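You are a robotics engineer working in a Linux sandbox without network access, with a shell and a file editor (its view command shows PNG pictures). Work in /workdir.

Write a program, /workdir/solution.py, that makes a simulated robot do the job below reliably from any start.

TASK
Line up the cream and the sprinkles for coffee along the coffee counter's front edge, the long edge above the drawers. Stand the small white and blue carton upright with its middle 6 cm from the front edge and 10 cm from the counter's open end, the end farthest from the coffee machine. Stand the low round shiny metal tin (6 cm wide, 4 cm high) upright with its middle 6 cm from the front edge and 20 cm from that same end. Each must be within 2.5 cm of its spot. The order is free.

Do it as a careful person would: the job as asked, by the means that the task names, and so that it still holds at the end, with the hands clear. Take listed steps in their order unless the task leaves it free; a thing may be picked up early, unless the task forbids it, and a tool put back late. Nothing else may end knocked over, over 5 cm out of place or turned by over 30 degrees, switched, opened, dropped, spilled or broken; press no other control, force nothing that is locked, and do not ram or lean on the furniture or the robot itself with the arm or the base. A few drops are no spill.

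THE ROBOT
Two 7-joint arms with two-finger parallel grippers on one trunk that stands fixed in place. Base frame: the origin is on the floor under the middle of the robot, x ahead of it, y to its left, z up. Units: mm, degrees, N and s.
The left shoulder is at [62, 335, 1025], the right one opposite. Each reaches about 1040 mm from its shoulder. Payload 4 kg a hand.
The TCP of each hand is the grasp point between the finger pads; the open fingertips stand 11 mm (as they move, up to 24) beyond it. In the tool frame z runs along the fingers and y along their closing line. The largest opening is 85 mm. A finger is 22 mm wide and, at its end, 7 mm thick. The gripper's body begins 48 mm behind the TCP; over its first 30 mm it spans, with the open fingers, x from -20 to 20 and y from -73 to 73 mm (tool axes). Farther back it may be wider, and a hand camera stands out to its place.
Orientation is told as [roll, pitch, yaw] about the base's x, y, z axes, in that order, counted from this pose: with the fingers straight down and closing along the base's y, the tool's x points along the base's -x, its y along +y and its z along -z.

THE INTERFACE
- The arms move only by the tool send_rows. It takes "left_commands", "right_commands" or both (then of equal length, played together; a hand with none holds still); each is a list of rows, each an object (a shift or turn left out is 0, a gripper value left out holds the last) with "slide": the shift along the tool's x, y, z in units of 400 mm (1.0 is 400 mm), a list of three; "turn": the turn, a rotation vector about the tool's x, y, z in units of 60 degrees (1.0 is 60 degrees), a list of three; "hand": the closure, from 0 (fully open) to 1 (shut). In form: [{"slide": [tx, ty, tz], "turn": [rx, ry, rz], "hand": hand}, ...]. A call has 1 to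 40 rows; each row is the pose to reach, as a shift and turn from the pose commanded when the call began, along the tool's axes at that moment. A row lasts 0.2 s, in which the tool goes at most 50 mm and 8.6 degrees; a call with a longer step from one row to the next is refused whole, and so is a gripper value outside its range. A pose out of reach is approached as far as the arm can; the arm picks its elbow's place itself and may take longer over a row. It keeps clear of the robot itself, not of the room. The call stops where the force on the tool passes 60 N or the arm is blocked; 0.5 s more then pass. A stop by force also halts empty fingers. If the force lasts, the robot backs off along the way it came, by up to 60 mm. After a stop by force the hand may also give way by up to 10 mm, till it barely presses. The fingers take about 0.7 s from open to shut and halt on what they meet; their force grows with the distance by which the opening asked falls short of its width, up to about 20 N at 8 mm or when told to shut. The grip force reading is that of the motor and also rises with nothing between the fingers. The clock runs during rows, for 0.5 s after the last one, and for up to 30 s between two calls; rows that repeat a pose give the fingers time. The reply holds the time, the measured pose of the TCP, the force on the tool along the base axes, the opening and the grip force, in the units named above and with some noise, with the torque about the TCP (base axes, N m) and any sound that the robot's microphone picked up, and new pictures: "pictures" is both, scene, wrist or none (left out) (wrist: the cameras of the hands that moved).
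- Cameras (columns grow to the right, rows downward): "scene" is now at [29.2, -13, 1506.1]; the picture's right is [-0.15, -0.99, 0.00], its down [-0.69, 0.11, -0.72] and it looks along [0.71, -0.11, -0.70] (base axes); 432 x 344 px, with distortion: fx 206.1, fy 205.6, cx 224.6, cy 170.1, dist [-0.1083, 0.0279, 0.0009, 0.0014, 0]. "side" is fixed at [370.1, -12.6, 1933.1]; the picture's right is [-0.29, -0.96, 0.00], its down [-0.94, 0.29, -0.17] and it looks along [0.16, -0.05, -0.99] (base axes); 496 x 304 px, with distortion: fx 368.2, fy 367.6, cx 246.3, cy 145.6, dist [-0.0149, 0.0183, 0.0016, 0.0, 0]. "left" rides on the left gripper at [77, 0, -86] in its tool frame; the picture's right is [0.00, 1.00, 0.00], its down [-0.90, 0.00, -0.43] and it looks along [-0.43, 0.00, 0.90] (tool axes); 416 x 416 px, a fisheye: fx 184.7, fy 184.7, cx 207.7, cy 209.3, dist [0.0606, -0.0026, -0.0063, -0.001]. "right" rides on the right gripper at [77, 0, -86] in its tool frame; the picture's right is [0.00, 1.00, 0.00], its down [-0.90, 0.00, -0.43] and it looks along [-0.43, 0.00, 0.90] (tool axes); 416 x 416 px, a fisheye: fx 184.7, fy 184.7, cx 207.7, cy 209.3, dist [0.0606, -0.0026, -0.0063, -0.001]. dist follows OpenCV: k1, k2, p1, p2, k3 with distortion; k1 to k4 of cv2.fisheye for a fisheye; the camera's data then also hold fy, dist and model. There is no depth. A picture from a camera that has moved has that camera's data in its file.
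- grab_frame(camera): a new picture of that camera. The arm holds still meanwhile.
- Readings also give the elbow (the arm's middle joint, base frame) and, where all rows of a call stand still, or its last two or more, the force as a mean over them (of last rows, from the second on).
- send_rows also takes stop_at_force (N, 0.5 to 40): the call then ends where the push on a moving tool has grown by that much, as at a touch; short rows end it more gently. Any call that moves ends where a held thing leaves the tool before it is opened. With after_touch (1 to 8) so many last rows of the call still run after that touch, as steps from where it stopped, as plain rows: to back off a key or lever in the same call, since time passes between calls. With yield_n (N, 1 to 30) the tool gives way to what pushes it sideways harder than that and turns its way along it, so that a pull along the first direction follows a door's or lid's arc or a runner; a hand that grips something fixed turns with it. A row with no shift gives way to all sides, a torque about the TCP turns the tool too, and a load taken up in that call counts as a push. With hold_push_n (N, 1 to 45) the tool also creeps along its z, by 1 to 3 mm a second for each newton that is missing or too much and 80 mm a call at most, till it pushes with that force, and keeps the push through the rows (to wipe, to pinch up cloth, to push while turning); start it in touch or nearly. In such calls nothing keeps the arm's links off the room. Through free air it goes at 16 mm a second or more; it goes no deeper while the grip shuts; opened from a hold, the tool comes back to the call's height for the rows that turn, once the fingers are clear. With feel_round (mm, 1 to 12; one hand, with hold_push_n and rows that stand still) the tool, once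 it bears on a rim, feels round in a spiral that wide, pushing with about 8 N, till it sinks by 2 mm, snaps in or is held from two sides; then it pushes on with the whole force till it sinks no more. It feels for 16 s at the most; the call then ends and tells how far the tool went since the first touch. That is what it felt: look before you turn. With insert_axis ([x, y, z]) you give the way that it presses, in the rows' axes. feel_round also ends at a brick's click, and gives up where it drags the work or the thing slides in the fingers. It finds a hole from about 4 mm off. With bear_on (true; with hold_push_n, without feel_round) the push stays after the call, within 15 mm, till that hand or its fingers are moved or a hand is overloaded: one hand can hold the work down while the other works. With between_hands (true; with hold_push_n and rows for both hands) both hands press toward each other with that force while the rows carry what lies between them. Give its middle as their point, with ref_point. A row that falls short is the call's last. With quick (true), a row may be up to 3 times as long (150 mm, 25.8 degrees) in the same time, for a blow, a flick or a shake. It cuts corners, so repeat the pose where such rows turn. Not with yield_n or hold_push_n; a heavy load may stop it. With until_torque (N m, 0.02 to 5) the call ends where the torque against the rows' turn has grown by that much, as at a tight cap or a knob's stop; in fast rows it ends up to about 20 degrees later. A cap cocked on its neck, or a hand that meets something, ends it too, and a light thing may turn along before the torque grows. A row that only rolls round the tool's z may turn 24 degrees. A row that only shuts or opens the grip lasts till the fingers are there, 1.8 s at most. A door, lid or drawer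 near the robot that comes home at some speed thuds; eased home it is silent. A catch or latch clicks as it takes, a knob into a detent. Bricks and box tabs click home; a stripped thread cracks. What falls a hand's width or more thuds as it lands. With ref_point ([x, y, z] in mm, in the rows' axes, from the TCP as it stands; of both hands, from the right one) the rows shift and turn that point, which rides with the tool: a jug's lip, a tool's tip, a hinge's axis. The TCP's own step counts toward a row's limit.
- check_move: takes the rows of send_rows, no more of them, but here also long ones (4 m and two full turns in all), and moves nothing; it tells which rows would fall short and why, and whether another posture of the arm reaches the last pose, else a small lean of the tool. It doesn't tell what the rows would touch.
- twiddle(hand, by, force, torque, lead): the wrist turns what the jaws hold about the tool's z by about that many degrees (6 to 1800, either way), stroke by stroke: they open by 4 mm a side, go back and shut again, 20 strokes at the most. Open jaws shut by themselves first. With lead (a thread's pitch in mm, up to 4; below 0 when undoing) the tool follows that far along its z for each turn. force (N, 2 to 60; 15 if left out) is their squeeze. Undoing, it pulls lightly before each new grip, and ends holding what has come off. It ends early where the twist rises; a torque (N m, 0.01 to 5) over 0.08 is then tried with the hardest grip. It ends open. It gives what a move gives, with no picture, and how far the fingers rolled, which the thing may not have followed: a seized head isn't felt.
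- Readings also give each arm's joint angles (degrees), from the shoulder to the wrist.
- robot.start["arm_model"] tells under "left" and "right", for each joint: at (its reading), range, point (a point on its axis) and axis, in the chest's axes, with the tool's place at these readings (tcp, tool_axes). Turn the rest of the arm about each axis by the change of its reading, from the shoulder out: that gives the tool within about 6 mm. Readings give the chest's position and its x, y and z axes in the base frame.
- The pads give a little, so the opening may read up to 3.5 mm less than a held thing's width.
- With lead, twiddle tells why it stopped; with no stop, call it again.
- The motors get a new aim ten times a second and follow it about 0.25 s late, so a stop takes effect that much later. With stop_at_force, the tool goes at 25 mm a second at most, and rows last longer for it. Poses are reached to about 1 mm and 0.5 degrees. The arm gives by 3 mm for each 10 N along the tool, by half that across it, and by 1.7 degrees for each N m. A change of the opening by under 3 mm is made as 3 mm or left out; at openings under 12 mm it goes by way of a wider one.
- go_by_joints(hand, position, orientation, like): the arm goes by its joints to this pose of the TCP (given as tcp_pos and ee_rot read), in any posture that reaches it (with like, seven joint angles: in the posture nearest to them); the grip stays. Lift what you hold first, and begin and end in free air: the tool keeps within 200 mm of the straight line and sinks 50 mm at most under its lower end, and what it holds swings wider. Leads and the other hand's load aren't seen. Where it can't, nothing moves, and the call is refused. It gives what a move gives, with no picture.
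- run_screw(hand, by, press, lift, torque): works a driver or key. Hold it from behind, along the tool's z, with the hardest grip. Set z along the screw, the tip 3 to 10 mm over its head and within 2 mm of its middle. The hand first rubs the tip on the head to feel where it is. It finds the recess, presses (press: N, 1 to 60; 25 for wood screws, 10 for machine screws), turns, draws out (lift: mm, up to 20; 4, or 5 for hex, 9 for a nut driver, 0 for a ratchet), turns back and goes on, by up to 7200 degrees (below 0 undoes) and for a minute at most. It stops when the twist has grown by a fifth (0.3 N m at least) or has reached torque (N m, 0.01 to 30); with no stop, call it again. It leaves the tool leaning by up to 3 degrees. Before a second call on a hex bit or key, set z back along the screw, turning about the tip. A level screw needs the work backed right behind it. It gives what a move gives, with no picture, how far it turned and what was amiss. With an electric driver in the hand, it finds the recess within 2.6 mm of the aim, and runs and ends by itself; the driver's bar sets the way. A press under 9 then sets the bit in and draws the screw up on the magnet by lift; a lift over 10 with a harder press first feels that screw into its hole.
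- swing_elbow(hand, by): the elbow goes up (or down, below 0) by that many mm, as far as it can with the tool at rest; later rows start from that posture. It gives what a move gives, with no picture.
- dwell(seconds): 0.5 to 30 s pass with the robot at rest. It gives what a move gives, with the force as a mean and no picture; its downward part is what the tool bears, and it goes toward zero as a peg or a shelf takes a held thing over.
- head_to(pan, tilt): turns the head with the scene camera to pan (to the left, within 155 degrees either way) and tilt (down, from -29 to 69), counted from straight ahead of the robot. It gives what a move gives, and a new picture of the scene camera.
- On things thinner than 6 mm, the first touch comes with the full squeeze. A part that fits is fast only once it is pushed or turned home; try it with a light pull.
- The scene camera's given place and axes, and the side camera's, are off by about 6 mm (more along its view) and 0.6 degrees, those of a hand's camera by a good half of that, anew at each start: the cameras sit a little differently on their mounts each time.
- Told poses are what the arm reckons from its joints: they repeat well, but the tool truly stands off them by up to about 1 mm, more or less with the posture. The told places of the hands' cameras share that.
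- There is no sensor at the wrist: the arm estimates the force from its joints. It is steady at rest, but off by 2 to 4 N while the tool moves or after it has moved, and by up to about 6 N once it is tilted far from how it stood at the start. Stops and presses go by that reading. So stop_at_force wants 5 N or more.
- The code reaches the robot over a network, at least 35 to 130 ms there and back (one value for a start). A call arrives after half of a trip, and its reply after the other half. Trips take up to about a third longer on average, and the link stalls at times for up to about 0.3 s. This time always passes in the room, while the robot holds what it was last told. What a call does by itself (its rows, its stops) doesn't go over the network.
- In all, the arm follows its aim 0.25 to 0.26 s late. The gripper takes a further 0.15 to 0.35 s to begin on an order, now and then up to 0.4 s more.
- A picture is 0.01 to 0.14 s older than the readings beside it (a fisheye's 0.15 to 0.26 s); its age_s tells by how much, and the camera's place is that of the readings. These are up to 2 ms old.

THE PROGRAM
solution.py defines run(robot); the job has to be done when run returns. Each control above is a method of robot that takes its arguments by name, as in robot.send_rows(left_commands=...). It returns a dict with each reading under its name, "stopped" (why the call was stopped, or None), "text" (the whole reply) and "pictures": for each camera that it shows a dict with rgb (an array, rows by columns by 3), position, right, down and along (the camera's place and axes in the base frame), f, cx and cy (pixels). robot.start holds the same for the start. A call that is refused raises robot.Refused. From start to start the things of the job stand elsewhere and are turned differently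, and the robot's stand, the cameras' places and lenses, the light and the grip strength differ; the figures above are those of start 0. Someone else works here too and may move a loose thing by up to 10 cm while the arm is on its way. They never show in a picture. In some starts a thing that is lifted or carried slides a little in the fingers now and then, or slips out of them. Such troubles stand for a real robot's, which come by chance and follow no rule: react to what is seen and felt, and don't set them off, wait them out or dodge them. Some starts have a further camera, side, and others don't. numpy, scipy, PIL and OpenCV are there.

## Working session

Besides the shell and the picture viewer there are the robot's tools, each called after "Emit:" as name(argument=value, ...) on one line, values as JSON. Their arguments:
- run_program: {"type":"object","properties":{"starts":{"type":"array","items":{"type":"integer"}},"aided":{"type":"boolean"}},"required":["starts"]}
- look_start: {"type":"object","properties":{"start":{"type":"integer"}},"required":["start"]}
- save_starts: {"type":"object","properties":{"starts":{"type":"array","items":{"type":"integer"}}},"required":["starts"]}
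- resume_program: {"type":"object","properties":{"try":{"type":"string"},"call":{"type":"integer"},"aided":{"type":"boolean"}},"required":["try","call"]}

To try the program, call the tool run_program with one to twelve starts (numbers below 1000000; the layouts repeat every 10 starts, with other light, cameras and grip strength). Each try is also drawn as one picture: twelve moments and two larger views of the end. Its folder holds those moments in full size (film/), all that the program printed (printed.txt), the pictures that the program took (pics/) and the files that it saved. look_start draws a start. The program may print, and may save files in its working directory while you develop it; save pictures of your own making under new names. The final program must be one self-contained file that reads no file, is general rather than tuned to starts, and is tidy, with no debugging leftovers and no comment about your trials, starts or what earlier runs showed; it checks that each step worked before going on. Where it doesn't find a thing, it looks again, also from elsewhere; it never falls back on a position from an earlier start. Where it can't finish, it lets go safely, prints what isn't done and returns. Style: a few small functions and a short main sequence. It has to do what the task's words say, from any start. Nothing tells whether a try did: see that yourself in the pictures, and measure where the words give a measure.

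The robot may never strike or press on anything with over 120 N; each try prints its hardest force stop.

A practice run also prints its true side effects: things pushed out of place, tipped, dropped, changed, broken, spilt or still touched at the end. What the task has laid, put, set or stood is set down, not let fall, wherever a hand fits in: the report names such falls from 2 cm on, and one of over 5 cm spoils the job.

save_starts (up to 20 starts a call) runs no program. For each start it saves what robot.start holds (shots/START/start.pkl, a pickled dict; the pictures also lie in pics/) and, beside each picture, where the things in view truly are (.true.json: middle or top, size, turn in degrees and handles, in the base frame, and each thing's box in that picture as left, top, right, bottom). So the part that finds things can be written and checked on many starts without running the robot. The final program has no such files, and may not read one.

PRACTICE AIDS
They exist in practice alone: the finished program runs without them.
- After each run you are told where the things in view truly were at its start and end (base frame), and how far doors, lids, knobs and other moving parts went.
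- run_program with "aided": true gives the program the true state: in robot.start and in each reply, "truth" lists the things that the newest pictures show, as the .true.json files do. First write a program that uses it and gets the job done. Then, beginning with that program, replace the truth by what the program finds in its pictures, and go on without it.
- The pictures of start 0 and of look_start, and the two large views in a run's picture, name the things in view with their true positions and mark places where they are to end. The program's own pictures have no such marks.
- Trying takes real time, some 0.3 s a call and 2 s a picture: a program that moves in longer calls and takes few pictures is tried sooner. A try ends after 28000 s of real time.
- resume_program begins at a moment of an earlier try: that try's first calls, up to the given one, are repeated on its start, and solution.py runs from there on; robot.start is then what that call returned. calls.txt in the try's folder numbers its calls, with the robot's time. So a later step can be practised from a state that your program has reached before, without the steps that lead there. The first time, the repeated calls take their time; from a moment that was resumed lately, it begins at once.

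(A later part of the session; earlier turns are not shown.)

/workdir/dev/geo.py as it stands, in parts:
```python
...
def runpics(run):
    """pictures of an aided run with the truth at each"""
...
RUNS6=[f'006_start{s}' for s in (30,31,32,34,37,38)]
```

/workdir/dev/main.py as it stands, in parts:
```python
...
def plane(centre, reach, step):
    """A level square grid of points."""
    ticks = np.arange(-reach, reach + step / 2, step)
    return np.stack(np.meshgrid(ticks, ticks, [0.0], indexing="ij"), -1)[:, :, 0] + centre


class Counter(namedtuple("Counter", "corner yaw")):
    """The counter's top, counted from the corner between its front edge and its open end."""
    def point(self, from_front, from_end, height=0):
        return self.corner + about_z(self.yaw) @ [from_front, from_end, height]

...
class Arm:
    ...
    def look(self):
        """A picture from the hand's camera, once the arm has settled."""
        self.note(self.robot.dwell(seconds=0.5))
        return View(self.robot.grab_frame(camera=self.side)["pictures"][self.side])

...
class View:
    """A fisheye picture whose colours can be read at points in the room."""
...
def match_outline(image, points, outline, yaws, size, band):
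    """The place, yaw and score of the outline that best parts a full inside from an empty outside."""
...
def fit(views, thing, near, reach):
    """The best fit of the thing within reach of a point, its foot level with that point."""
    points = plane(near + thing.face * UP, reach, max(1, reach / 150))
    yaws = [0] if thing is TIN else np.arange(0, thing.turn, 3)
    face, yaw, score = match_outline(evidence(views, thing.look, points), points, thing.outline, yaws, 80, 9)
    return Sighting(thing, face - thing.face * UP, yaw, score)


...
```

View /workdir/runs/007_start41/film.png

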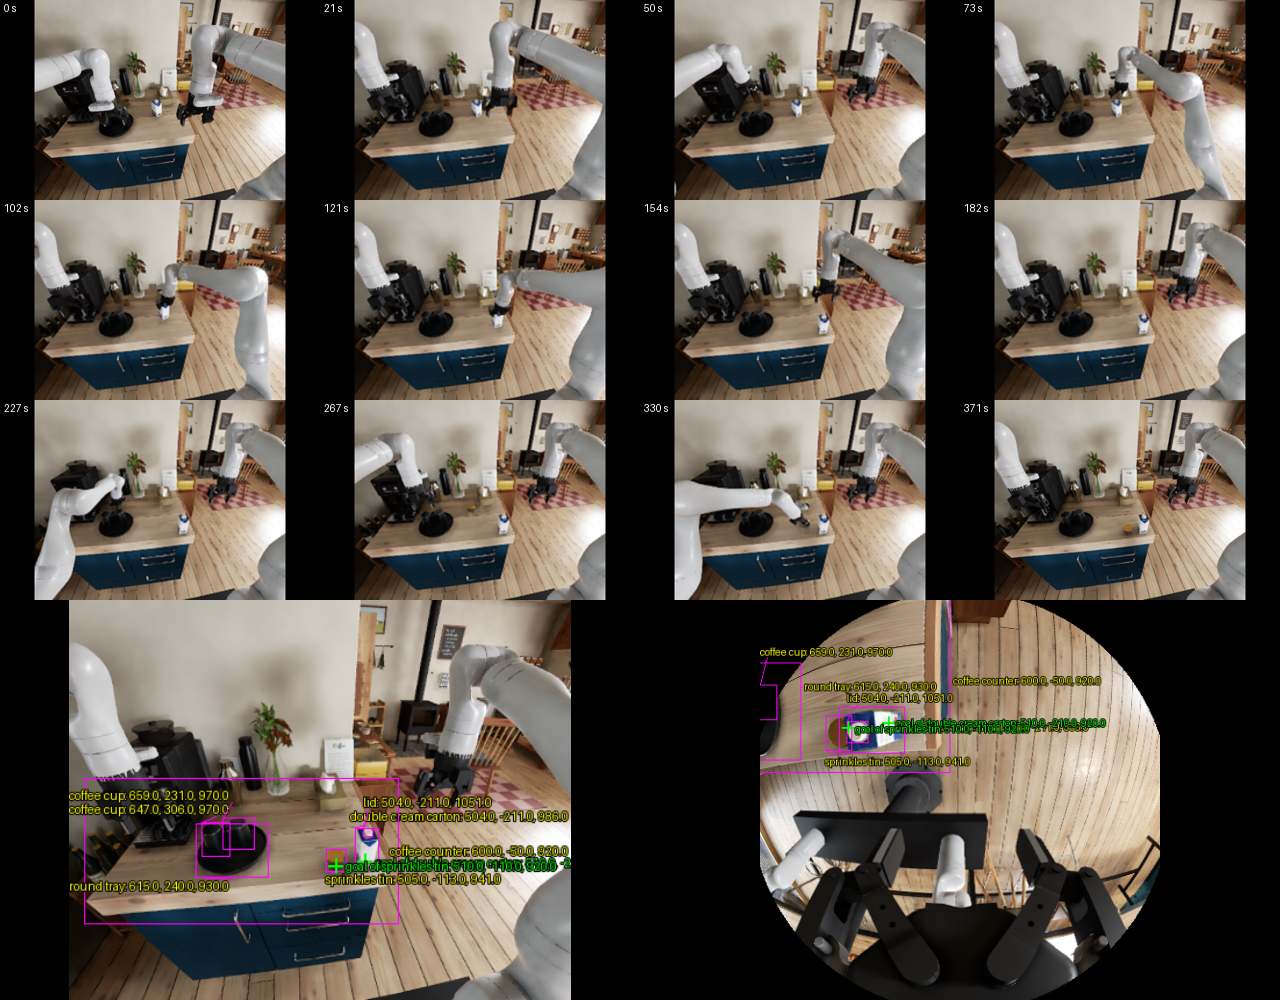

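```bash
cd /workdir && cut -c1-190 runs/007_start40/log.txt | head -150
```

```text
1 go_b l [430.2, 330.6, 1200.1] j [1, 8, 2, 69, 0, 102, 1] w 85.1 F [0.7, -1.3, 0.1] t 7.7 
2 go_b r [429.5, -359.9, 1200.0] j [-2, 9, 3, 69, 0, 102, 5] w 85.1 F [-0.5, 0.0, 0.5] t 15.8 
3 send r [380.1, -264.1, 1190.1] j [8, 2, -4, 78, 0, 100, -12] w 85.1 F [-1.3, 0.5, 0.8] t 17.0 
6 send r [380.3, -134.6, 1190.2] j [21, 10, -13, 70, 2, 101, -34] w 85.1 F [-0.5, -2.9, 0.7] t 19.5 
9 send r [460.1, -135.2, 1189.6] j [19, 20, -11, 56, 4, 104, -29] w 85.1 F [-0.8, -0.5, 1.5] t 21.6 
12 send r [459.7, -265.4, 1190.2] j [4, 14, -7, 64, 2, 102, -10] w 85.1 F [-1.5, -1.2, 1.0] t 24.0 
>> outline_counter (Counter(corner=array([ 398., -368.,  914.]), yaw=np.int64(0)), array([ 494., -206.,  914.]), 0.8349670171737671) 
15 send r [493.2, -206.5, 1103.9] j [8, 20, -11, 72, 4, 89, -19] w 85.1 F [-0.4, -2.3, 1.1] t 28.7 
16 send r [494.8, -205.9, 953.6] j [9, 25, -10, 93, 5, 63, -20] w 85.1 F [-0.9, -2.6, 1.6] t 30.4 
17 send r [494.8, -205.7, 930.8] j [9, 26, -10, 95, 5, 59, -20] w 85.1 F [-0.5, -0.6, 2.6] t 32.3 stopped in row 7 (right hand): the force on the tool changed by as much as was asked; the co
18 send r [494.8, -205.5, 930.8] j [9, 26, -10, 95, 5, 59, -20] w 85.1 F [-1.8, -0.2, 2.8] t 33.4 stopped in row 2 (right hand): the force on the tool changed by as much as was asked; the co
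>> touch_down True 
19 send r [494.1, -206.4, 1103.9] j [9, 20, -10, 72, 3, 88, -19] w 85.1 F [1.0, -1.9, -0.2] t 34.9 
>> find_counter Counter(corner=array([ 398. , -368. ,  919.8]), yaw=np.int64(0)) 
20 send r [431.7, -360.4, 1199.6] j [-8, 9, -4, 68, 1, 103, 4] w 85.1 F [-0.4, -0.3, 1.7] t 37.2 
21 send l [458.2, 172.6, 1169.2] j [18, 13, -6, 69, 4, 93, -24] w 85.1 F [1.1, 0.4, -0.1] t 39.5 
24 send l [618.0, -27.8, 1170.8] j [40, 34, -4, 44, 22, 80, -42] w 85.1 F [-0.4, -0.2, 0.0] t 42.5 
27 send l [618.0, 169.9, 1169.0] j [18, 16, -4, 72, 14, 64, -25] w 85.1 F [0.6, -0.1, 0.5] t 45.9 
30 send l [430.5, 330.3, 1198.9] j [0, 9, 0, 69, 0, 102, 0] w 85.1 F [0.2, -1.2, 0.3] t 49.7 
31 send r [457.3, -258.7, 1170.1] j [3, 9, -9, 74, 2, 92, -12] w 85.1 F [-0.1, -0.6, 0.7] t 51.6 
34 send r [618.3, -227.3, 1169.8] j [8, 18, -9, 67, 10, 71, -17] w 85.1 F [-2.5, -0.3, 0.6] t 54.2 
37 send r [527.8, -27.6, 1169.2] j [32, 26, -11, 52, 15, 90, -41] w 85.1 F [-1.0, -0.7, -0.2] t 57.2 
40 send r [432.7, -358.8, 1199.9] j [-6, 9, -1, 68, 0, 103, 5] w 85.1 F [0.0, -0.2, 2.9] t 61.4 
>> find carton [622.8 -18.  919.8] yaw 72 score 0.64 
>> find tin [800.4 145.2 919.8] yaw 0 score 0.67 
>> plan_grasp left az -18 tilt 20 
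>> plan_carry [[623.0, -18.0, 1015.0, -18.0, 20.0], [540.0, -143.0, 1015.0, -54.0, 20.0], [458.0, -268.0, 1015.0, -90.0, 20.0]] 
41 send l [613.1, -15.4, 1109.6] j [31, 35, -8, 50, 12, 77, -20] w 85.1 F [0.5, 0.6, 0.2] t 66.5 
44 send l [615.4, -12.5, 1087.6] j [30, 34, -9, 55, 11, 72, -20] w 85.1 F [-0.1, -1.1, 1.1] t 68.5 
47 send l [622.6, -15.2, 1015.5] j [30, 37, -8, 64, 12, 61, -22] w 85.1 F [0.0, 0.3, 1.0] t 73.4 
   TRUTH double cream carton ([625.0, -15.0, 987.0], -18.0, 1)
50 send l [621.8, -14.9, 1016.3] j [30, 37, -8, 64, 12, 61, -22] w 55.1 F [1.8, 2.4, 3.0] t 76.3 
>> pick True 
   TRUTH double cream carton ([625.0, -16.0, 987.0], -18.0, 1)
>> hold_in_hand [1.0, -6.0, -98.0] true [  3.   0. -29.] tilt 1
   TRUTH double cream carton ([624.0, -16.0, 1010.0], -18.0, 0)
53 send l [621.7, -15.2, 1039.4] j [30, 36, -8, 61, 12, 65, -21] w 55.1 F [0.1, 0.4, -3.1] t 80.9 
>> hold_in_hand [1.0, -5.0, -95.0] true [  2.  -0. -29.] tilt 0
   TRUTH double cream carton ([612.0, -40.0, 1010.0], -24.0, 1)
56 send l [609.3, -38.8, 1039.1] j [31, 36, -10, 61, 12, 64, -17] w 55.1 F [-0.8, 0.8, -2.8] t 85.1 
   TRUTH double cream carton ([612.0, -40.0, 1011.0], -24.0, 1)
>> hold_in_hand [1.0, -5.0, -95.0] true [  3.   0. -29.] tilt 1
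   TRUTH double cream carton ([597.0, -61.0, 1010.0], -30.0, 0)
59 send l [594.8, -59.4, 1039.7] j [31, 36, -12, 61, 11, 64, -13] w 55.1 F [0.4, 0.3, -2.9] t 89.2 
>> hold_in_hand [1.0, -5.0, -95.0] true [  3.  -0. -30.] tilt 0
   TRUTH double cream carton ([584.0, -82.0, 1009.0], -36.0, 1)
62 send l [581.7, -80.8, 1038.5] j [32, 36, -14, 61, 12, 64, -9] w 55.1 F [0.6, 0.4, -3.2] t 93.2 
   TRUTH double cream carton ([584.0, -82.0, 1010.0], -36.0, 1)
>> hold_in_hand [1.0, -6.0, -98.0] true [  3.   0. -30.] tilt 1
   TRUTH double cream carton ([570.0, -103.0, 1010.0], -42.0, 0)
65 send l [567.8, -100.9, 1039.4] j [32, 37, -16, 60, 11, 64, -5] w 55.1 F [1.1, 0.2, -2.5] t 97.4 
>> hold_in_hand [0.0, -5.0, -98.0] true [  3.  -0. -29.] tilt 0
   TRUTH double cream carton ([556.0, -125.0, 1010.0], -48.0, 1)
68 send l [554.4, -123.2, 1039.7] j [33, 38, -18, 58, 11, 65, 0] w 55.1 F [-0.3, 1.5, -2.1] t 101.3 
   TRUTH double cream carton ([556.0, -124.0, 1010.0], -48.0, 0)
>> hold_in_hand [0.0, -6.0, -98.0] true [  2.   0. -30.] tilt 0
   TRUTH double cream carton ([542.0, -145.0, 1010.0], -54.0, 1)
71 send l [539.7, -142.6, 1039.6] j [34, 39, -20, 57, 11, 66, 4] w 55.1 F [-0.4, 1.8, -2.8] t 105.4 
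   TRUTH double cream carton ([542.0, -144.0, 1010.0], -54.0, 1)
>> hold_in_hand [1.0, -6.0, -98.0] true [  2.   1. -30.] tilt 1
   TRUTH double cream carton ([528.0, -167.0, 1010.0], -60.0, 0)
74 send l [526.4, -164.5, 1039.7] j [35, 41, -22, 55, 11, 67, 8] w 55.1 F [1.2, 0.6, -3.3] t 108.7 
   TRUTH double cream carton ([528.0, -166.0, 1011.0], -60.0, 0)
>> hold_in_hand [1.0, -5.0, -98.0] true [  2.   0. -29.] tilt 0
   TRUTH double cream carton ([514.0, -187.0, 1010.0], -66.0, 0)
77 send l [512.4, -185.1, 1039.6] j [36, 42, -24, 52, 11, 69, 13] w 55.1 F [0.7, 1.6, -3.4] t 112.0 
>> hold_in_hand [1.0, -6.0, -98.0] true [  3.   0. -30.] tilt 0
   TRUTH double cream carton ([501.0, -207.0, 1010.0], -72.0, 1)
80 send l [500.0, -205.0, 1039.1] j [37, 44, -25, 49, 11, 71, 17] w 55.1 F [0.5, 1.9, -2.8] t 115.3 
   TRUTH double cream carton ([501.0, -208.0, 1010.0], -72.0, 1)
>> hold_in_hand [0.0, -5.0, -98.0] true [  3.   0. -30.] tilt 1
   TRUTH double cream carton ([486.0, -229.0, 1010.0], -78.0, 1)
83 send l [485.4, -226.2, 1039.8] j [39, 46, -26, 44, 12, 74, 22] w 55.1 F [0.5, 0.0, -2.3] t 118.8 
   TRUTH double cream carton ([486.0, -229.0, 1011.0], -78.0, 1)
>> hold_in_hand [2.0, -6.0, -95.0] true [  2.   0. -29.] tilt 1
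   TRUTH double cream carton ([472.0, -249.0, 1010.0], -84.0, 1)
86 send l [471.9, -246.6, 1039.3] j [41, 49, -28, 40, 12, 76, 26] w 55.1 F [-0.2, -0.2, -2.2] t 122.7 
   TRUTH double cream carton ([472.0, -249.0, 1011.0], -84.0, 1)
>> hold_in_hand [1.0, -5.0, -98.0] true [  2.   0. -29.] tilt 1
   TRUTH double cream carton ([457.0, -271.0, 1010.0], -90.0, 1)
89 send l [457.0, -268.8, 1039.4] j [43, 52, -29, 35, 12, 79, 31] w 55.1 F [-0.1, -0.1, -2.6] t 126.7 
   TRUTH double cream carton ([458.0, -271.0, 1010.0], -90.0, 1)
>> hold_in_hand [2.0, -5.0, -95.0] true [  3.   1. -30.] tilt 1
   TRUTH double cream carton ([458.0, -271.0, 987.0], -90.0, 0)
92 send l [457.6, -268.0, 1016.1] j [42, 52, -29, 39, 12, 75, 31] w 55.1 F [0.4, 0.4, 0.0] t 131.2 stopped in row 6 (left hand): the force on the tool changed by as much as was asked; the co
>> touch_down True 
   TRUTH double cream carton ([458.0, -271.0, 986.0], -90.0, 0)
93 send l [457.6, -268.0, 1016.2] j [42, 52, -29, 39, 12, 75, 31] w 85.1 F [0.1, -0.1, 1.5] t 132.9 
94 send l [457.5, -259.1, 1108.5] j [47, 54, -27, 14, 12, 96, 33] w 85.1 F [0.0, -0.4, 1.1] t 134.5 
95 send l [431.1, 329.7, 1199.3] j [-1, 9, -1, 69, 0, 102, 0] w 85.1 F [-0.1, -1.2, 1.4] t 138.9 
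96 send l [458.5, 174.5, 1169.9] j [16, 13, -9, 69, 4, 94, -24] w 85.1 F [-0.1, -1.1, 1.6] t 141.2 
99 send l [618.5, -28.9, 1169.2] j [39, 34, -6, 45, 24, 80, -43] w 85.1 F [-1.2, -0.7, -0.6] t 144.3 
102 send l [617.8, 171.1, 1169.4] j [17, 17, -6, 72, 14, 64, -26] w 85.1 F [-0.1, -0.9, -0.1] t 147.9 
105 send l [428.9, 329.6, 1201.5] j [-2, 9, -2, 68, 0, 103, 0] w 85.1 F [1.7, -0.5, 1.1] t 151.0 
106 send r [457.7, -260.2, 1170.7] j [5, 9, -7, 74, 2, 92, -11] w 85.1 F [-2.0, -0.4, 0.3] t 152.9 
109 send r [618.2, -228.0, 1168.6] j [9, 18, -6, 68, 9, 71, -16] w 85.1 F [0.4, -1.0, -0.3] t 155.5 
112 send r [527.6, -27.5, 1168.8] j [33, 26, -9, 52, 14, 91, -40] w 85.1 F [-1.2, -2.4, 1.2] t 158.5 
115 send r [430.3, -358.6, 1199.3] j [-4, 9, 1, 69, 0, 102, 5] w 85.1 F [0.0, -0.3, 0.4] t 162.7 
>> find carton [ 457.2 -270.   919.8] yaw 0 score 0.44 
>> find tin [800.4 145.2 919.8] yaw 0 score 0.68 
>> plan_grasp right az 45 tilt 45 
>> plan_carry [[800.0, 145.0, 947.0, 45.0, 45.0], [680.0, -50.0, 947.0, -10.0, 45.0], [458.0, -168.0, 947.0, -60.0, 45.0]] 
116 send r [776.2, 117.8, 1111.6] j [23, 51, -18, 34, 3, 52, 15] w 85.1 F [-0.1, -2.2, -0.2] t 168.7 
119 send r [796.3, 142.3, 993.5] j [23, 58, -18, 41, 3, 38, 16] w 85.1 F [-0.9, -2.5, -0.4] t 172.1 
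122 send r [802.0, 149.4, 945.3] j [23, 61, -18, 42, 3, 34, 18] w 85.1 F [-2.0, -1.5, 1.3] t 175.7 
   TRUTH sprinkles tin ([802.0, 149.0, 941.0], -1.0, 0)
125 send r [802.0, 149.6, 946.3] j [23, 61, -18, 42, 3, 34, 18] w 60.8 F [-1.8, -2.1, 1.7] t 178.5 
>> pick True 
>> hold_in_hand [1.0, -3.0, -36.0] true [-0. -0. -5.] tilt 0
   TRUTH sprinkles tin ([802.0, 149.0, 966.0], -1.0, 1)
128 send r [801.7, 149.4, 971.8] j [24, 60, -17, 39, 4, 38, 16] w 60.8 F [0.2, -2.7, -1.0] t 180.8 
   TRUTH sprinkles tin ([802.0, 149.0, 967.0], -1.0, 1)
>> hold_in_hand [1.0, -3.0, -36.0] true [-0. -0. -5.] tilt 1
   TRUTH sprinkles tin ([795.0, 122.0, 966.0], -7.0, 0)
131 send r [794.8, 123.1, 971.5] j [24, 55, -13, 50, 4, 31, 10] w 60.8 F [0.1, -3.0, 0.1] t 183.1 
>> hold_in_hand [1.0, -3.0, -36.0] true [-1. -1. -5.] tilt 0
   TRUTH sprinkles tin ([786.0, 99.0, 967.0], -12.0, 0)
134 send r [787.0, 99.9, 972.5] j [26, 51, -7, 57, 4, 27, 3] w 60.8 F [0.5, -0.1, -0.8] t 185.4 
   TRUTH sprinkles tin ([787.0, 99.0, 967.0], -12.0, 0)
>> hold_in_hand [1.0, -3.0, -36.0] true [-1. -1. -5.] tilt 0
   TRUTH sprinkles tin ([778.0, 80.0, 967.0], -18.0, 0)
137 send r [777.9, 80.2, 972.4] j [30, 48, -1, 63, 4, 24, -5] w 60.8 F [-1.2, -3.6, 0.6] t 187.7 
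   TRUTH sprinkles tin ([777.0, 80.0, 967.0], -18.0, 0)
>> hold_in_hand [2.0, -3.0, -36.0] true [-1. -0. -5.] tilt 0
   TRUTH sprinkles tin ([768.0, 59.0, 967.0], -23.0, 0)
140 send r [768.2, 59.4, 972.5] j [34, 46, 6, 68, 5, 21, -12] w 60.8 F [1.9, -2.1, -1.4] t 190.0 
   TRUTH sprinkles tin ([769.0, 58.0, 967.0], -23.0, 0)
>> hold_in_hand [1.0, -3.0, -36.0] true [-0. -0. -5.] tilt 0
   TRUTH sprinkles tin ([757.0, 40.0, 967.0], -29.0, 0)
143 send r [757.3, 40.3, 971.8] j [39, 44, 13, 72, 5, 21, -19] w 60.8 F [0.0, -4.3, 0.3] t 192.4 
   TRUTH sprinkles tin ([757.0, 40.0, 966.0], -29.0, 0)
>> hold_in_hand [1.0, -3.0, -36.0] true [-0. -0. -6.] tilt 0
   TRUTH sprinkles tin ([742.0, 19.0, 967.0], -34.0, 0)
146 send r [742.8, 19.8, 971.6] j [44, 43, 20, 77, 5, 20, -26] w 60.8 F [0.0, -1.7, -0.9] t 194.7 
   TRUTH sprinkles tin ([743.0, 19.0, 966.0], -34.0, 0)
>> hold_in_hand [1.0, -3.0, -36.0] true [-0. -1. -5.] tilt 0
   TRUTH sprinkles tin ([730.0, 2.0, 967.0], -40.0, 0)
149 send r [730.2, 2.2, 971.9] j [50, 42, 28, 80, 5, 21, -33] w 60.8 F [1.7, -1.8, -0.6] t 197.0 
>> hold_in_hand [2.0, -3.0, -36.0] true [-0. -1. -5.] tilt 0
   TRUTH sprinkles tin ([714.0, -17.0, 967.0], -45.0, 0)
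152 send r [714.5, -16.6, 972.2] j [55, 42, 34, 83, 5, 22, -39] w 60.8 F [-0.7, -2.5, 0.1] t 199.3 
>> hold_in_hand [2.0, -3.0, -36.0] true [-1. -1. -5.] tilt 0
   TRUTH sprinkles tin ([698.0, -33.0, 966.0], -51.0, 0)
155 send r [698.4, -32.3, 971.4] j [60, 42, 40, 85, 5, 24, -45] w 60.8 F [-0.3, -2.4, -0.7] t 201.6 
   TRUTH sprinkles tin ([698.0, -33.0, 967.0], -51.0, 0)
>> hold_in_hand [1.0, -3.0, -36.0] true [-1. -1. -5.] tilt 0
   TRUTH sprinkles tin ([679.0, -50.0, 967.0], -56.0, 0)
158 send r [679.6, -50.0, 971.7] j [65, 42, 46, 88, 5, 26, -51] w 60.8 F [-2.0, -2.1, 0.7] t 203.9 
>> hold_in_hand [2.0, -3.0, -36.0] true [-1. -0. -5.] tilt 0
   TRUTH sprinkles tin ([660.0, -66.0, 966.0], -62.0, 0)
```

```bash
cd /workdir && tail -n +150 runs/007_start40/log.txt | grep -v -e TRUTH -e hold_in | cut -c1-130 | head -18; echo; awk '/plan_grasp/{n++} n>=2' runs/007_start41/log.txt | cut -c1-170 | awk '/TRUTH/{t=$0; next} /hold_in/{h=$0; next} {print; if (t!="" && /pick|touch|find/) print "      last", t, h}' | head -90
```

```text
161 send r [660.4, -66.0, 971.5] j [68, 43, 50, 90, 5, 29, -56] w 60.8 F [-0.2, -1.1, 0.7] t 206.3 
164 send r [639.8, -80.3, 971.8] j [72, 44, 54, 91, 5, 32, -61] w 60.8 F [-2.9, -2.5, -1.3] t 208.6 
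167 send r [617.7, -95.0, 971.8] j [76, 44, 57, 93, 6, 36, -67] w 60.8 F [-1.2, -1.4, -0.8] t 210.9 
170 send r [594.5, -109.2, 971.7] j [78, 44, 60, 94, 5, 40, -71] w 60.8 F [0.0, -1.1, 0.4] t 213.2 
173 send r [569.5, -121.7, 971.9] j [81, 45, 62, 95, 5, 43, -75] w 60.8 F [-1.1, -1.3, -0.1] t 215.6 
176 send r [544.4, -134.5, 971.9] j [84, 46, 65, 97, 5, 46, -79] w 60.8 F [0.7, -1.9, 0.3] t 217.9 
179 send r [516.9, -146.4, 972.0] j [87, 46, 67, 98, 4, 52, -83] w 60.8 F [0.9, 0.4, 0.4] t 220.4 
182 send r [487.1, -157.5, 972.4] j [90, 46, 69, 99, 3, 55, -87] w 60.8 F [0.6, -1.3, -0.9] t 223.0 
185 send r [458.4, -168.3, 971.7] j [91, 46, 70, 100, 2, 59, -90] w 60.8 F [0.5, -1.4, -0.7] t 225.5 
188 send r [458.4, -168.6, 945.8] j [90, 49, 69, 102, 1, 56, -91] w 60.8 F [-0.1, -0.1, 1.0] t 228.6 stopped in row 6 (right hand)
>> touch_down True 
189 send r [458.4, -168.6, 945.9] j [90, 49, 69, 102, 1, 56, -91] w 85.1 F [0.0, -0.2, 0.3] t 230.3 
190 send r [440.1, -137.2, 1109.8] j [96, 38, 76, 84, 8, 81, -86] w 85.1 F [-0.9, -0.9, -0.9] t 232.7 
191 send r [429.5, -359.7, 1199.6] j [122, -32, 78, 70, 35, 113, -31] w 85.1 F [0.5, -2.4, 2.9] t 235.5 
192 go_b r [430.4, -360.4, 1199.8] j [-4, 9, 1, 69, 0, 102, 5] w 85.1 F [-1.1, -1.2, 0.2] t 241.8 
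193 send l [458.4, 171.4, 1168.6] j [16, 14, -10, 69, 4, 94, -25] w 85.1 F [-0.1, 1.2, 0.4] t 243.3 
196 send l [618.4, -26.8, 1170.2] j [39, 34, -7, 45, 24, 79, -44] w 85.1 F [-0.7, -0.4, 0.6] t 247.1 
199 send l [618.6, 169.8, 1169.6] j [16, 17, -7, 72, 15, 64, -26] w 85.1 F [0.3, -0.4, 0.9] t 250.5 

>> plan_grasp left az 30 tilt 45 
>> plan_carry [[851.0, 201.0, 947.0, 30.0, 45.0], [698.0, -23.0, 947.0, -25.0, 45.0], [504.0, -112.0, 947.0, -75.0, 45.0]] 
110 send l [819.7, 185.4, 1110.8] j [27, 48, 10, 39, 29, 67, -57] w 85.1 F [1.9, -0.7, -0.7] t 170.9 
113 send l [840.7, 194.5, 992.6] j [26, 52, 10, 50, 33, 52, -67] w 85.1 F [1.0, -0.5, -1.0] t 174.5 
>> pick False 
      last    TRUTH sprinkles tin ([803.0, 261.0, 941.0], 0.0, 0) 
116 send l [840.7, 194.4, 992.7] j [26, 52, 10, 50, 33, 52, -67] w 85.1 F [0.9, -0.3, -1.1] t 177.0 
117 send l [818.4, 181.2, 1110.6] j [27, 48, 9, 38, 30, 67, -58] w 85.1 F [1.1, 0.3, 0.3] t 178.8 
118 send l [430.4, 330.3, 1199.5] j [-4, 9, -5, 69, 1, 102, 0] w 85.1 F [0.9, -1.6, 0.8] t 181.9 
119 send l [504.3, 229.6, 1170.3] j [8, 17, -8, 64, 4, 95, -15] w 85.1 F [1.4, -1.6, 0.2] t 184.1 
122 send l [663.8, 26.8, 1169.2] j [32, 34, -6, 45, 21, 77, -36] w 85.1 F [0.5, -0.1, 0.2] t 187.4 
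125 send l [664.0, 226.1, 1169.6] j [7, 21, -9, 66, 12, 65, -18] w 85.1 F [1.5, -0.9, -0.3] t 191.2 
128 send l [429.8, 330.8, 1200.9] j [-6, 9, -7, 68, 1, 103, -1] w 85.1 F [0.7, -0.5, 0.8] t 195.3 
129 send r [504.8, -199.7, 1167.6] j [18, 18, 1, 62, 2, 95, -17] w 85.1 F [-1.0, -0.9, -0.6] t 196.9 
132 send r [663.5, -172.4, 1170.4] j [20, 26, 2, 55, 7, 75, -18] w 85.1 F [-2.5, -1.3, -0.3] t 200.6 
135 send r [575.0, 28.2, 1170.4] j [40, 41, 2, 26, 8, 102, -36] w 85.1 F [-2.2, -1.1, 0.3] t 204.4 
138 send r [428.4, -359.7, 1200.1] j [2, 8, 8, 69, -1, 102, 6] w 85.1 F [-0.1, 0.1, 0.3] t 208.6 
>> find carton [ 503.2 -209.2  919.8] yaw 0 score 0.36 
      last    TRUTH sprinkles tin ([803.0, 261.0, 941.0], 0.0, 0) 
>> find tin [805.6 263.6 919.8] yaw 0 score 0.56 
      last    TRUTH sprinkles tin ([803.0, 261.0, 941.0], 0.0, 0) 
>> plan_grasp left az 30 tilt 30 
>> plan_carry [[806.0, 264.0, 947.0, 30.0, 30.0], [745.0, -14.0, 947.0, -15.0, 30.0], [504.0, -112.0, 947.0, -60.0, 30.0]] 
139 send l [785.4, 250.7, 1110.1] j [16, 46, 4, 32, 18, 80, -43] w 85.1 F [1.7, -1.2, -0.4] t 212.9 
142 send l [798.0, 260.6, 993.8] j [15, 48, 3, 51, 21, 61, -50] w 85.1 F [1.3, 0.5, 2.0] t 215.8 
145 send l [801.9, 261.9, 946.9] j [15, 50, 4, 55, 21, 55, -52] w 85.1 F [1.4, -0.8, -0.6] t 219.6 
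148 send l [801.9, 261.9, 947.2] j [15, 50, 4, 55, 21, 55, -52] w 60.8 F [1.9, -0.6, 0.0] t 222.7 
>> pick True 
      last    TRUTH sprinkles tin ([802.0, 262.0, 941.0], 1.0, 0) 
151 send l [801.7, 262.3, 971.6] j [15, 49, 3, 53, 21, 57, -51] w 60.8 F [1.2, 0.5, -1.0] t 226.0 
154 send l [807.0, 226.6, 972.2] j [16, 50, 2, 51, 21, 58, -49] w 60.8 F [1.5, 0.0, -0.9] t 228.8 
157 send l [807.4, 193.5, 972.4] j [18, 50, 1, 50, 21, 57, -46] w 60.8 F [1.0, -0.7, -1.2] t 231.5 
160 send l [807.3, 161.3, 971.2] j [19, 51, 0, 48, 21, 58, -44] w 60.8 F [1.6, 0.3, -0.4] t 234.3 
163 send l [802.7, 130.6, 972.0] j [21, 50, -2, 49, 21, 56, -42] w 60.8 F [0.9, 0.9, -1.4] t 237.3 
166 send l [797.2, 102.4, 971.9] j [22, 51, -3, 48, 21, 56, -38] w 60.8 F [0.4, -2.1, -1.9] t 240.0 
169 send l [790.6, 75.1, 972.4] j [22, 50, -5, 50, 21, 54, -36] w 60.8 F [1.8, -0.9, -1.8] t 242.5 
172 send l [781.6, 49.6, 971.4] j [24, 50, -6, 50, 21, 54, -34] w 60.8 F [1.7, -0.8, -1.0] t 245.2 
175 send l [772.0, 26.7, 971.9] j [24, 50, -8, 52, 21, 52, -30] w 60.8 F [0.4, 0.2, -1.4] t 247.8 
178 send l [758.4, 5.5, 972.5] j [25, 49, -9, 53, 21, 51, -28] w 60.8 F [2.4, 0.5, -0.4] t 250.5 
181 send l [744.2, -14.2, 972.2] j [25, 48, -11, 55, 20, 49, -24] w 60.8 F [0.7, -0.3, -1.2] t 253.0 
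184 send l [745.0, -14.2, 947.4] j [25, 49, -10, 58, 21, 46, -26] w 60.8 F [1.4, -0.2, 0.8] t 256.6 stopped in row 7 (left hand): the force on the tool changed by as much
>> touch_down True 
      last    TRUTH sprinkles tin ([745.0, -14.0, 941.0], -44.0, 0) >> hold_in_hand [-0.0, 4.0, -48.0] true [ 0. -0. -6.] tilt 0
185 send l [745.0, -14.1, 947.4] j [25, 49, -10, 58, 21, 46, -26] w 85.1 F [1.6, -0.2, 0.2] t 258.4 
186 send l [721.1, -8.3, 1109.8] j [26, 43, -12, 40, 18, 70, -20] w 85.1 F [1.6, 1.1, -0.8] t 260.8 
187 send l [429.8, 330.3, 1200.8] j [-6, 8, -7, 69, 1, 102, -1] w 85.1 F [1.2, -1.1, 0.3] t 263.9 
188 send l [505.0, 229.0, 1168.6] j [6, 17, -10, 64, 4, 95, -16] w 85.1 F [1.4, -0.1, -1.1] t 266.1 
191 send l [663.3, 27.4, 1167.6] j [30, 34, -10, 45, 23, 78, -37] w 85.1 F [0.7, -1.3, -0.8] t 269.5 
194 send l [665.3, 226.8, 1169.4] j [6, 21, -11, 66, 13, 65, -18] w 85.1 F [0.8, -1.4, 0.2] t 273.3 
197 send l [429.4, 330.5, 1200.5] j [-7, 9, -9, 69, 2, 102, -1] w 85.1 F [1.4, -0.8, 0.2] t 276.6 
198 send r [503.4, -201.3, 1169.7] j [18, 17, 1, 63, 1, 95, -16] w 85.1 F [-0.7, -0.8, -1.4] t 278.9 
201 send r [664.0, -172.1, 1169.7] j [20, 27, 3, 54, 6, 76, -18] w 85.1 F [-1.4, -1.2, -1.1] t 281.8 
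204 send r [573.4, 28.9, 1169.7] j [40, 40, 2, 26, 8, 101, -36] w 85.1 F [-1.6, -2.5, 0.0] t 284.9 
207 send r [430.6, -360.0, 1200.1] j [2, 8, 9, 69, -2, 102, 7] w 85.1 F [-0.7, 0.2, -1.0] t 289.0 
>> find carton [ 503.2 -209.2  919.8] yaw 3 score 0.37 
      last    TRUTH sprinkles tin ([745.0, -14.0, 941.0], -44.0, 0) >> hold_in_hand [-0.0, 4.0, -48.0] true [ 0. -0. -6.] tilt 0
>> find tin [745.6 -12.4 919.8] yaw 0 score 0.63 
      last    TRUTH sprinkles tin ([745.0, -14.0, 941.0], -44.0, 0) >> hold_in_hand [-0.0, 4.0, -48.0] true [ 0. -0. -6.] tilt 0
>> plan_grasp left az -30 tilt 30 
>> plan_carry [[746.0, -12.0, 947.0, -30.0, 30.0], [614.0, -67.0, 947.0, -46.0, 30.0], [504.0, -112.0, 947.0, -60.0, 30.0]] 
208 send l [724.8, 0.8, 1108.7] j [18, 42, -20, 42, 14, 68, -2] w 85.1 F [0.1, -1.3, -1.6] t 294.2 
211 send l [741.6, -8.8, 993.7] j [18, 46, -18, 55, 15, 50, -3] w 85.1 F [0.2, -1.1, 0.6] t 297.8 
214 send l [745.4, -11.4, 945.9] j [18, 49, -17, 59, 15, 43, -4] w 85.1 F [1.6, -0.8, -0.7] t 301.7 
217 send l [745.2, -11.7, 947.4] j [18, 49, -17, 59, 16, 44, -5] w 61.2 F [-0.3, -0.7, 0.3] t 304.8 
>> pick True 
      last    TRUTH sprinkles tin ([747.0, -12.0, 941.0], -43.0, 0) >> hold_in_hand [-0.0, 4.0, -48.0] true [ 0. -0. -6.] tilt 0
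220 send l [745.0, -11.1, 970.8] j [18, 48, -17, 57, 15, 47, -4] w 61.2 F [1.1, -1.2, -1.6] t 307.4 
223 send l [723.9, -20.9, 972.3] j [18, 46, -18, 60, 15, 46, -3] w 61.2 F [0.2, -0.4, -0.5] t 309.9 
226 send l [700.8, -30.6, 971.5] j [18, 44, -20, 66, 15, 43, -1] w 61.2 F [-0.5, 0.5, -1.0] t 312.4 
229 send l [680.0, -39.8, 972.4] j [18, 42, -20, 69, 15, 41, -1] w 61.2 F [2.8, -0.9, -0.8] t 315.0 
232 send l [657.2, -48.6, 972.2] j [18, 40, -22, 72, 15, 40, 0] w 61.2 F [1.1, -0.8, -0.7] t 317.5 
235 send l [636.4, -58.1, 972.7] j [18, 39, -23, 74, 14, 40, 2] w 61.2 F [1.5, -1.6, -2.3] t 320.0 
238 send l [614.2, -65.7, 972.0] j [18, 38, -25, 78, 14, 37, 3] w 61.2 F [1.4, -0.6, -1.6] t 322.6 
241 send l [591.4, -75.2, 972.0] j [19, 36, -25, 81, 15, 36, 4] w 61.2 F [1.0, 0.4, -0.5] t 325.1 
244 send l [570.5, -85.1, 972.5] j [19, 36, -27, 83, 14, 36, 5] w 61.2 F [2.1, -1.3, -0.1] t 327.6 
247 send l [547.6, -94.3, 971.0] j [19, 35, -30, 86, 16, 34, 4] w 61.2 F [1.2, -1.2, -2.1] t 330.1 
250 send l [525.9, -102.4, 972.3] j [20, 34, -30, 88, 16, 34, 5] w 61.2 F [1.5, 0.4, -1.2] t 332.7 
253 send l [503.9, -112.2, 971.2] j [20, 33, -32, 89, 15, 33, 7] w 61.2 F [1.6, -0.1, -0.8] t 335.3 
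256 send l [504.2, -112.2, 947.6] j [21, 34, -30, 92, 16, 29, 6] w 61.2 F [0.7, -1.0, 0.0] t 338.9 stopped in row 7 (left hand): the force on the tool changed by as much 
>> touch_down True 
      last    TRUTH sprinkles tin ([505.0, -113.0, 941.0], -73.0, 0) >> hold_in_hand [-0.0, 1.0, -33.0] true [ 1.  1. -7.] tilt 0
257 send l [504.2, -112.2, 947.6] j [21, 34, -30, 92, 16, 29, 6] w 85.1 F [0.8, -1.0, -0.5] t 340.5 
258 send l [492.3, -90.9, 1109.9] j [15, 24, -37, 76, 9, 54, 11] w 85.1 F [-0.2, -0.2, -0.8] t 342.9 
259 send l [431.6, 330.9, 1199.7] j [-11, 10, -13, 68, 2, 103, -2] w 85.1 F [0.3, -1.5, -1.0] t 345.9 
260 send l [503.8, 228.3, 1169.0] j [1, 18, -20, 64, 8, 95, -19] w 85.1 F [1.4, -1.1, -0.6] t 348.0 
263 send l [663.7, 27.4, 1170.8] j [28, 35, -15, 44, 27, 78, -38] w 85.1 F [1.4, -1.5, -0.1] t 351.3 
266 send l [664.3, 227.9, 1171.0] j [1, 22, -19, 66, 17, 65, -20] w 85.1 F [1.3, -0.3, 0.0] t 354.3 
269 send l [431.1, 329.1, 1200.7] j [-13, 10, -17, 68, 3, 103, -3] w 85.1 F [1.0, -1.1, -0.2] t 358.4 
270 send r [504.8, -201.3, 1168.0] j [18, 18, 2, 63, 1, 95, -16] w 85.1 F [-1.3, -1.4, -1.1] t 360.1 
273 send r [664.7, -171.3, 1169.7] j [20, 27, 3, 54, 6, 76, -18] w 85.1 F [-4.6, -2.5, 0.6] t 362.9 
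```

```bash
cd /workdir/dev && cat > e5.py <<'EOF'
from geo import *
import main as M, time
D=[]
def survey_sets(r):
    P=runpics(r); out=[]
    for i in range(len(P)-5):
        nm=[p['name'].split('_')[1] for p in P[i:i+6]]
        if nm==['left']*3+['right']*3 and min(p['position'][2] for p in P[i:i+6])>1200: out.append(P[i:i+6])
    return out
if __name__=='__main__':
  for r in RUNS6:
    P=runpics(r); D.append([P[i] for i in (4,7,5,8,10,11)])
  for r in ('007_start40','007_start41'): D+=survey_sets(r)
  print(len(D))
  VV=[[M.View(p) for p in P] for P in D]
  for pw in (0,2,3,5,8):
    def evidence(views, look, points):
        colours = np.array([view.colours(points) for view in views])
        rays=np.array([view.eye-points for view in views])
        w=(colours.max(-1) > -1.1)*(rays[...,2]/np.linalg.norm(rays,axis=-1))**pw
        return (look(colours) * w).sum(0) / (w.sum(0)+1e-6)
    M.evidence=evidence
    for th,n in ((M.CARTON,'double cream carton'),(M.TIN,'sprinkles tin')):
        out=[]
        for P,views in zip(D,VV):
            tr=P[-1]['truth']; T=tr['coffee counter']['top']; C=M.Counter(np.array([T[0]-150,T[1]-260,920.]),0)
            s=M.fit(views,th,C.point(280,350),360)
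            pts=M.plane(C.point(280,350,th.face),360,2.4); e=M.evidence(views,th.look,pts); e[np.linalg.norm(pts[...,:2]-tr[n]['centre'][:2],axis=-1)<70]=0
            f=M.match_outline(e,pts,th.outline,range(0,90,15),80,9)[2]
            out.append((np.linalg.norm(s.foot[:2]-tr[n]['centre'][:2]),s.score,f))
        out=np.array(out); print(pw,th.name,'err',out[:,0].mean().round(1),out[:,0].max().round(1),'score',out[:,1].mean().round(2),out[:,1].min().round(2),'false',out[:,2].mean().round(2),out[:,2].max().round(2))
EOF
python3 e5.py
```

```text
14
0 carton err 3.4 6.4 score 0.47 0.36 false 0.04 0.07
0 tin err 3.8 7.9 score 0.6 0.51 false 0.18 0.25
2 carton err 2.8 6.4 score 0.55 0.5 false 0.04 0.05
2 tin err 3.6 6.1 score 0.63 0.55 false 0.19 0.26
3 carton err 2.9 6.4 score 0.58 0.54 false 0.03 0.05
3 tin err 3.7 5.8 score 0.64 0.57 false 0.2 0.27
5 carton err 2.7 6.3 score 0.64 0.55 false 0.03 0.04
5 tin err 3.8 5.8 score 0.67 0.61 false 0.22 0.28
8 carton err 2.5 4.9 score 0.68 0.56 false 0.03 0.04
8 tin err 3.9 7.4 score 0.7 0.64 false 0.25 0.31
```

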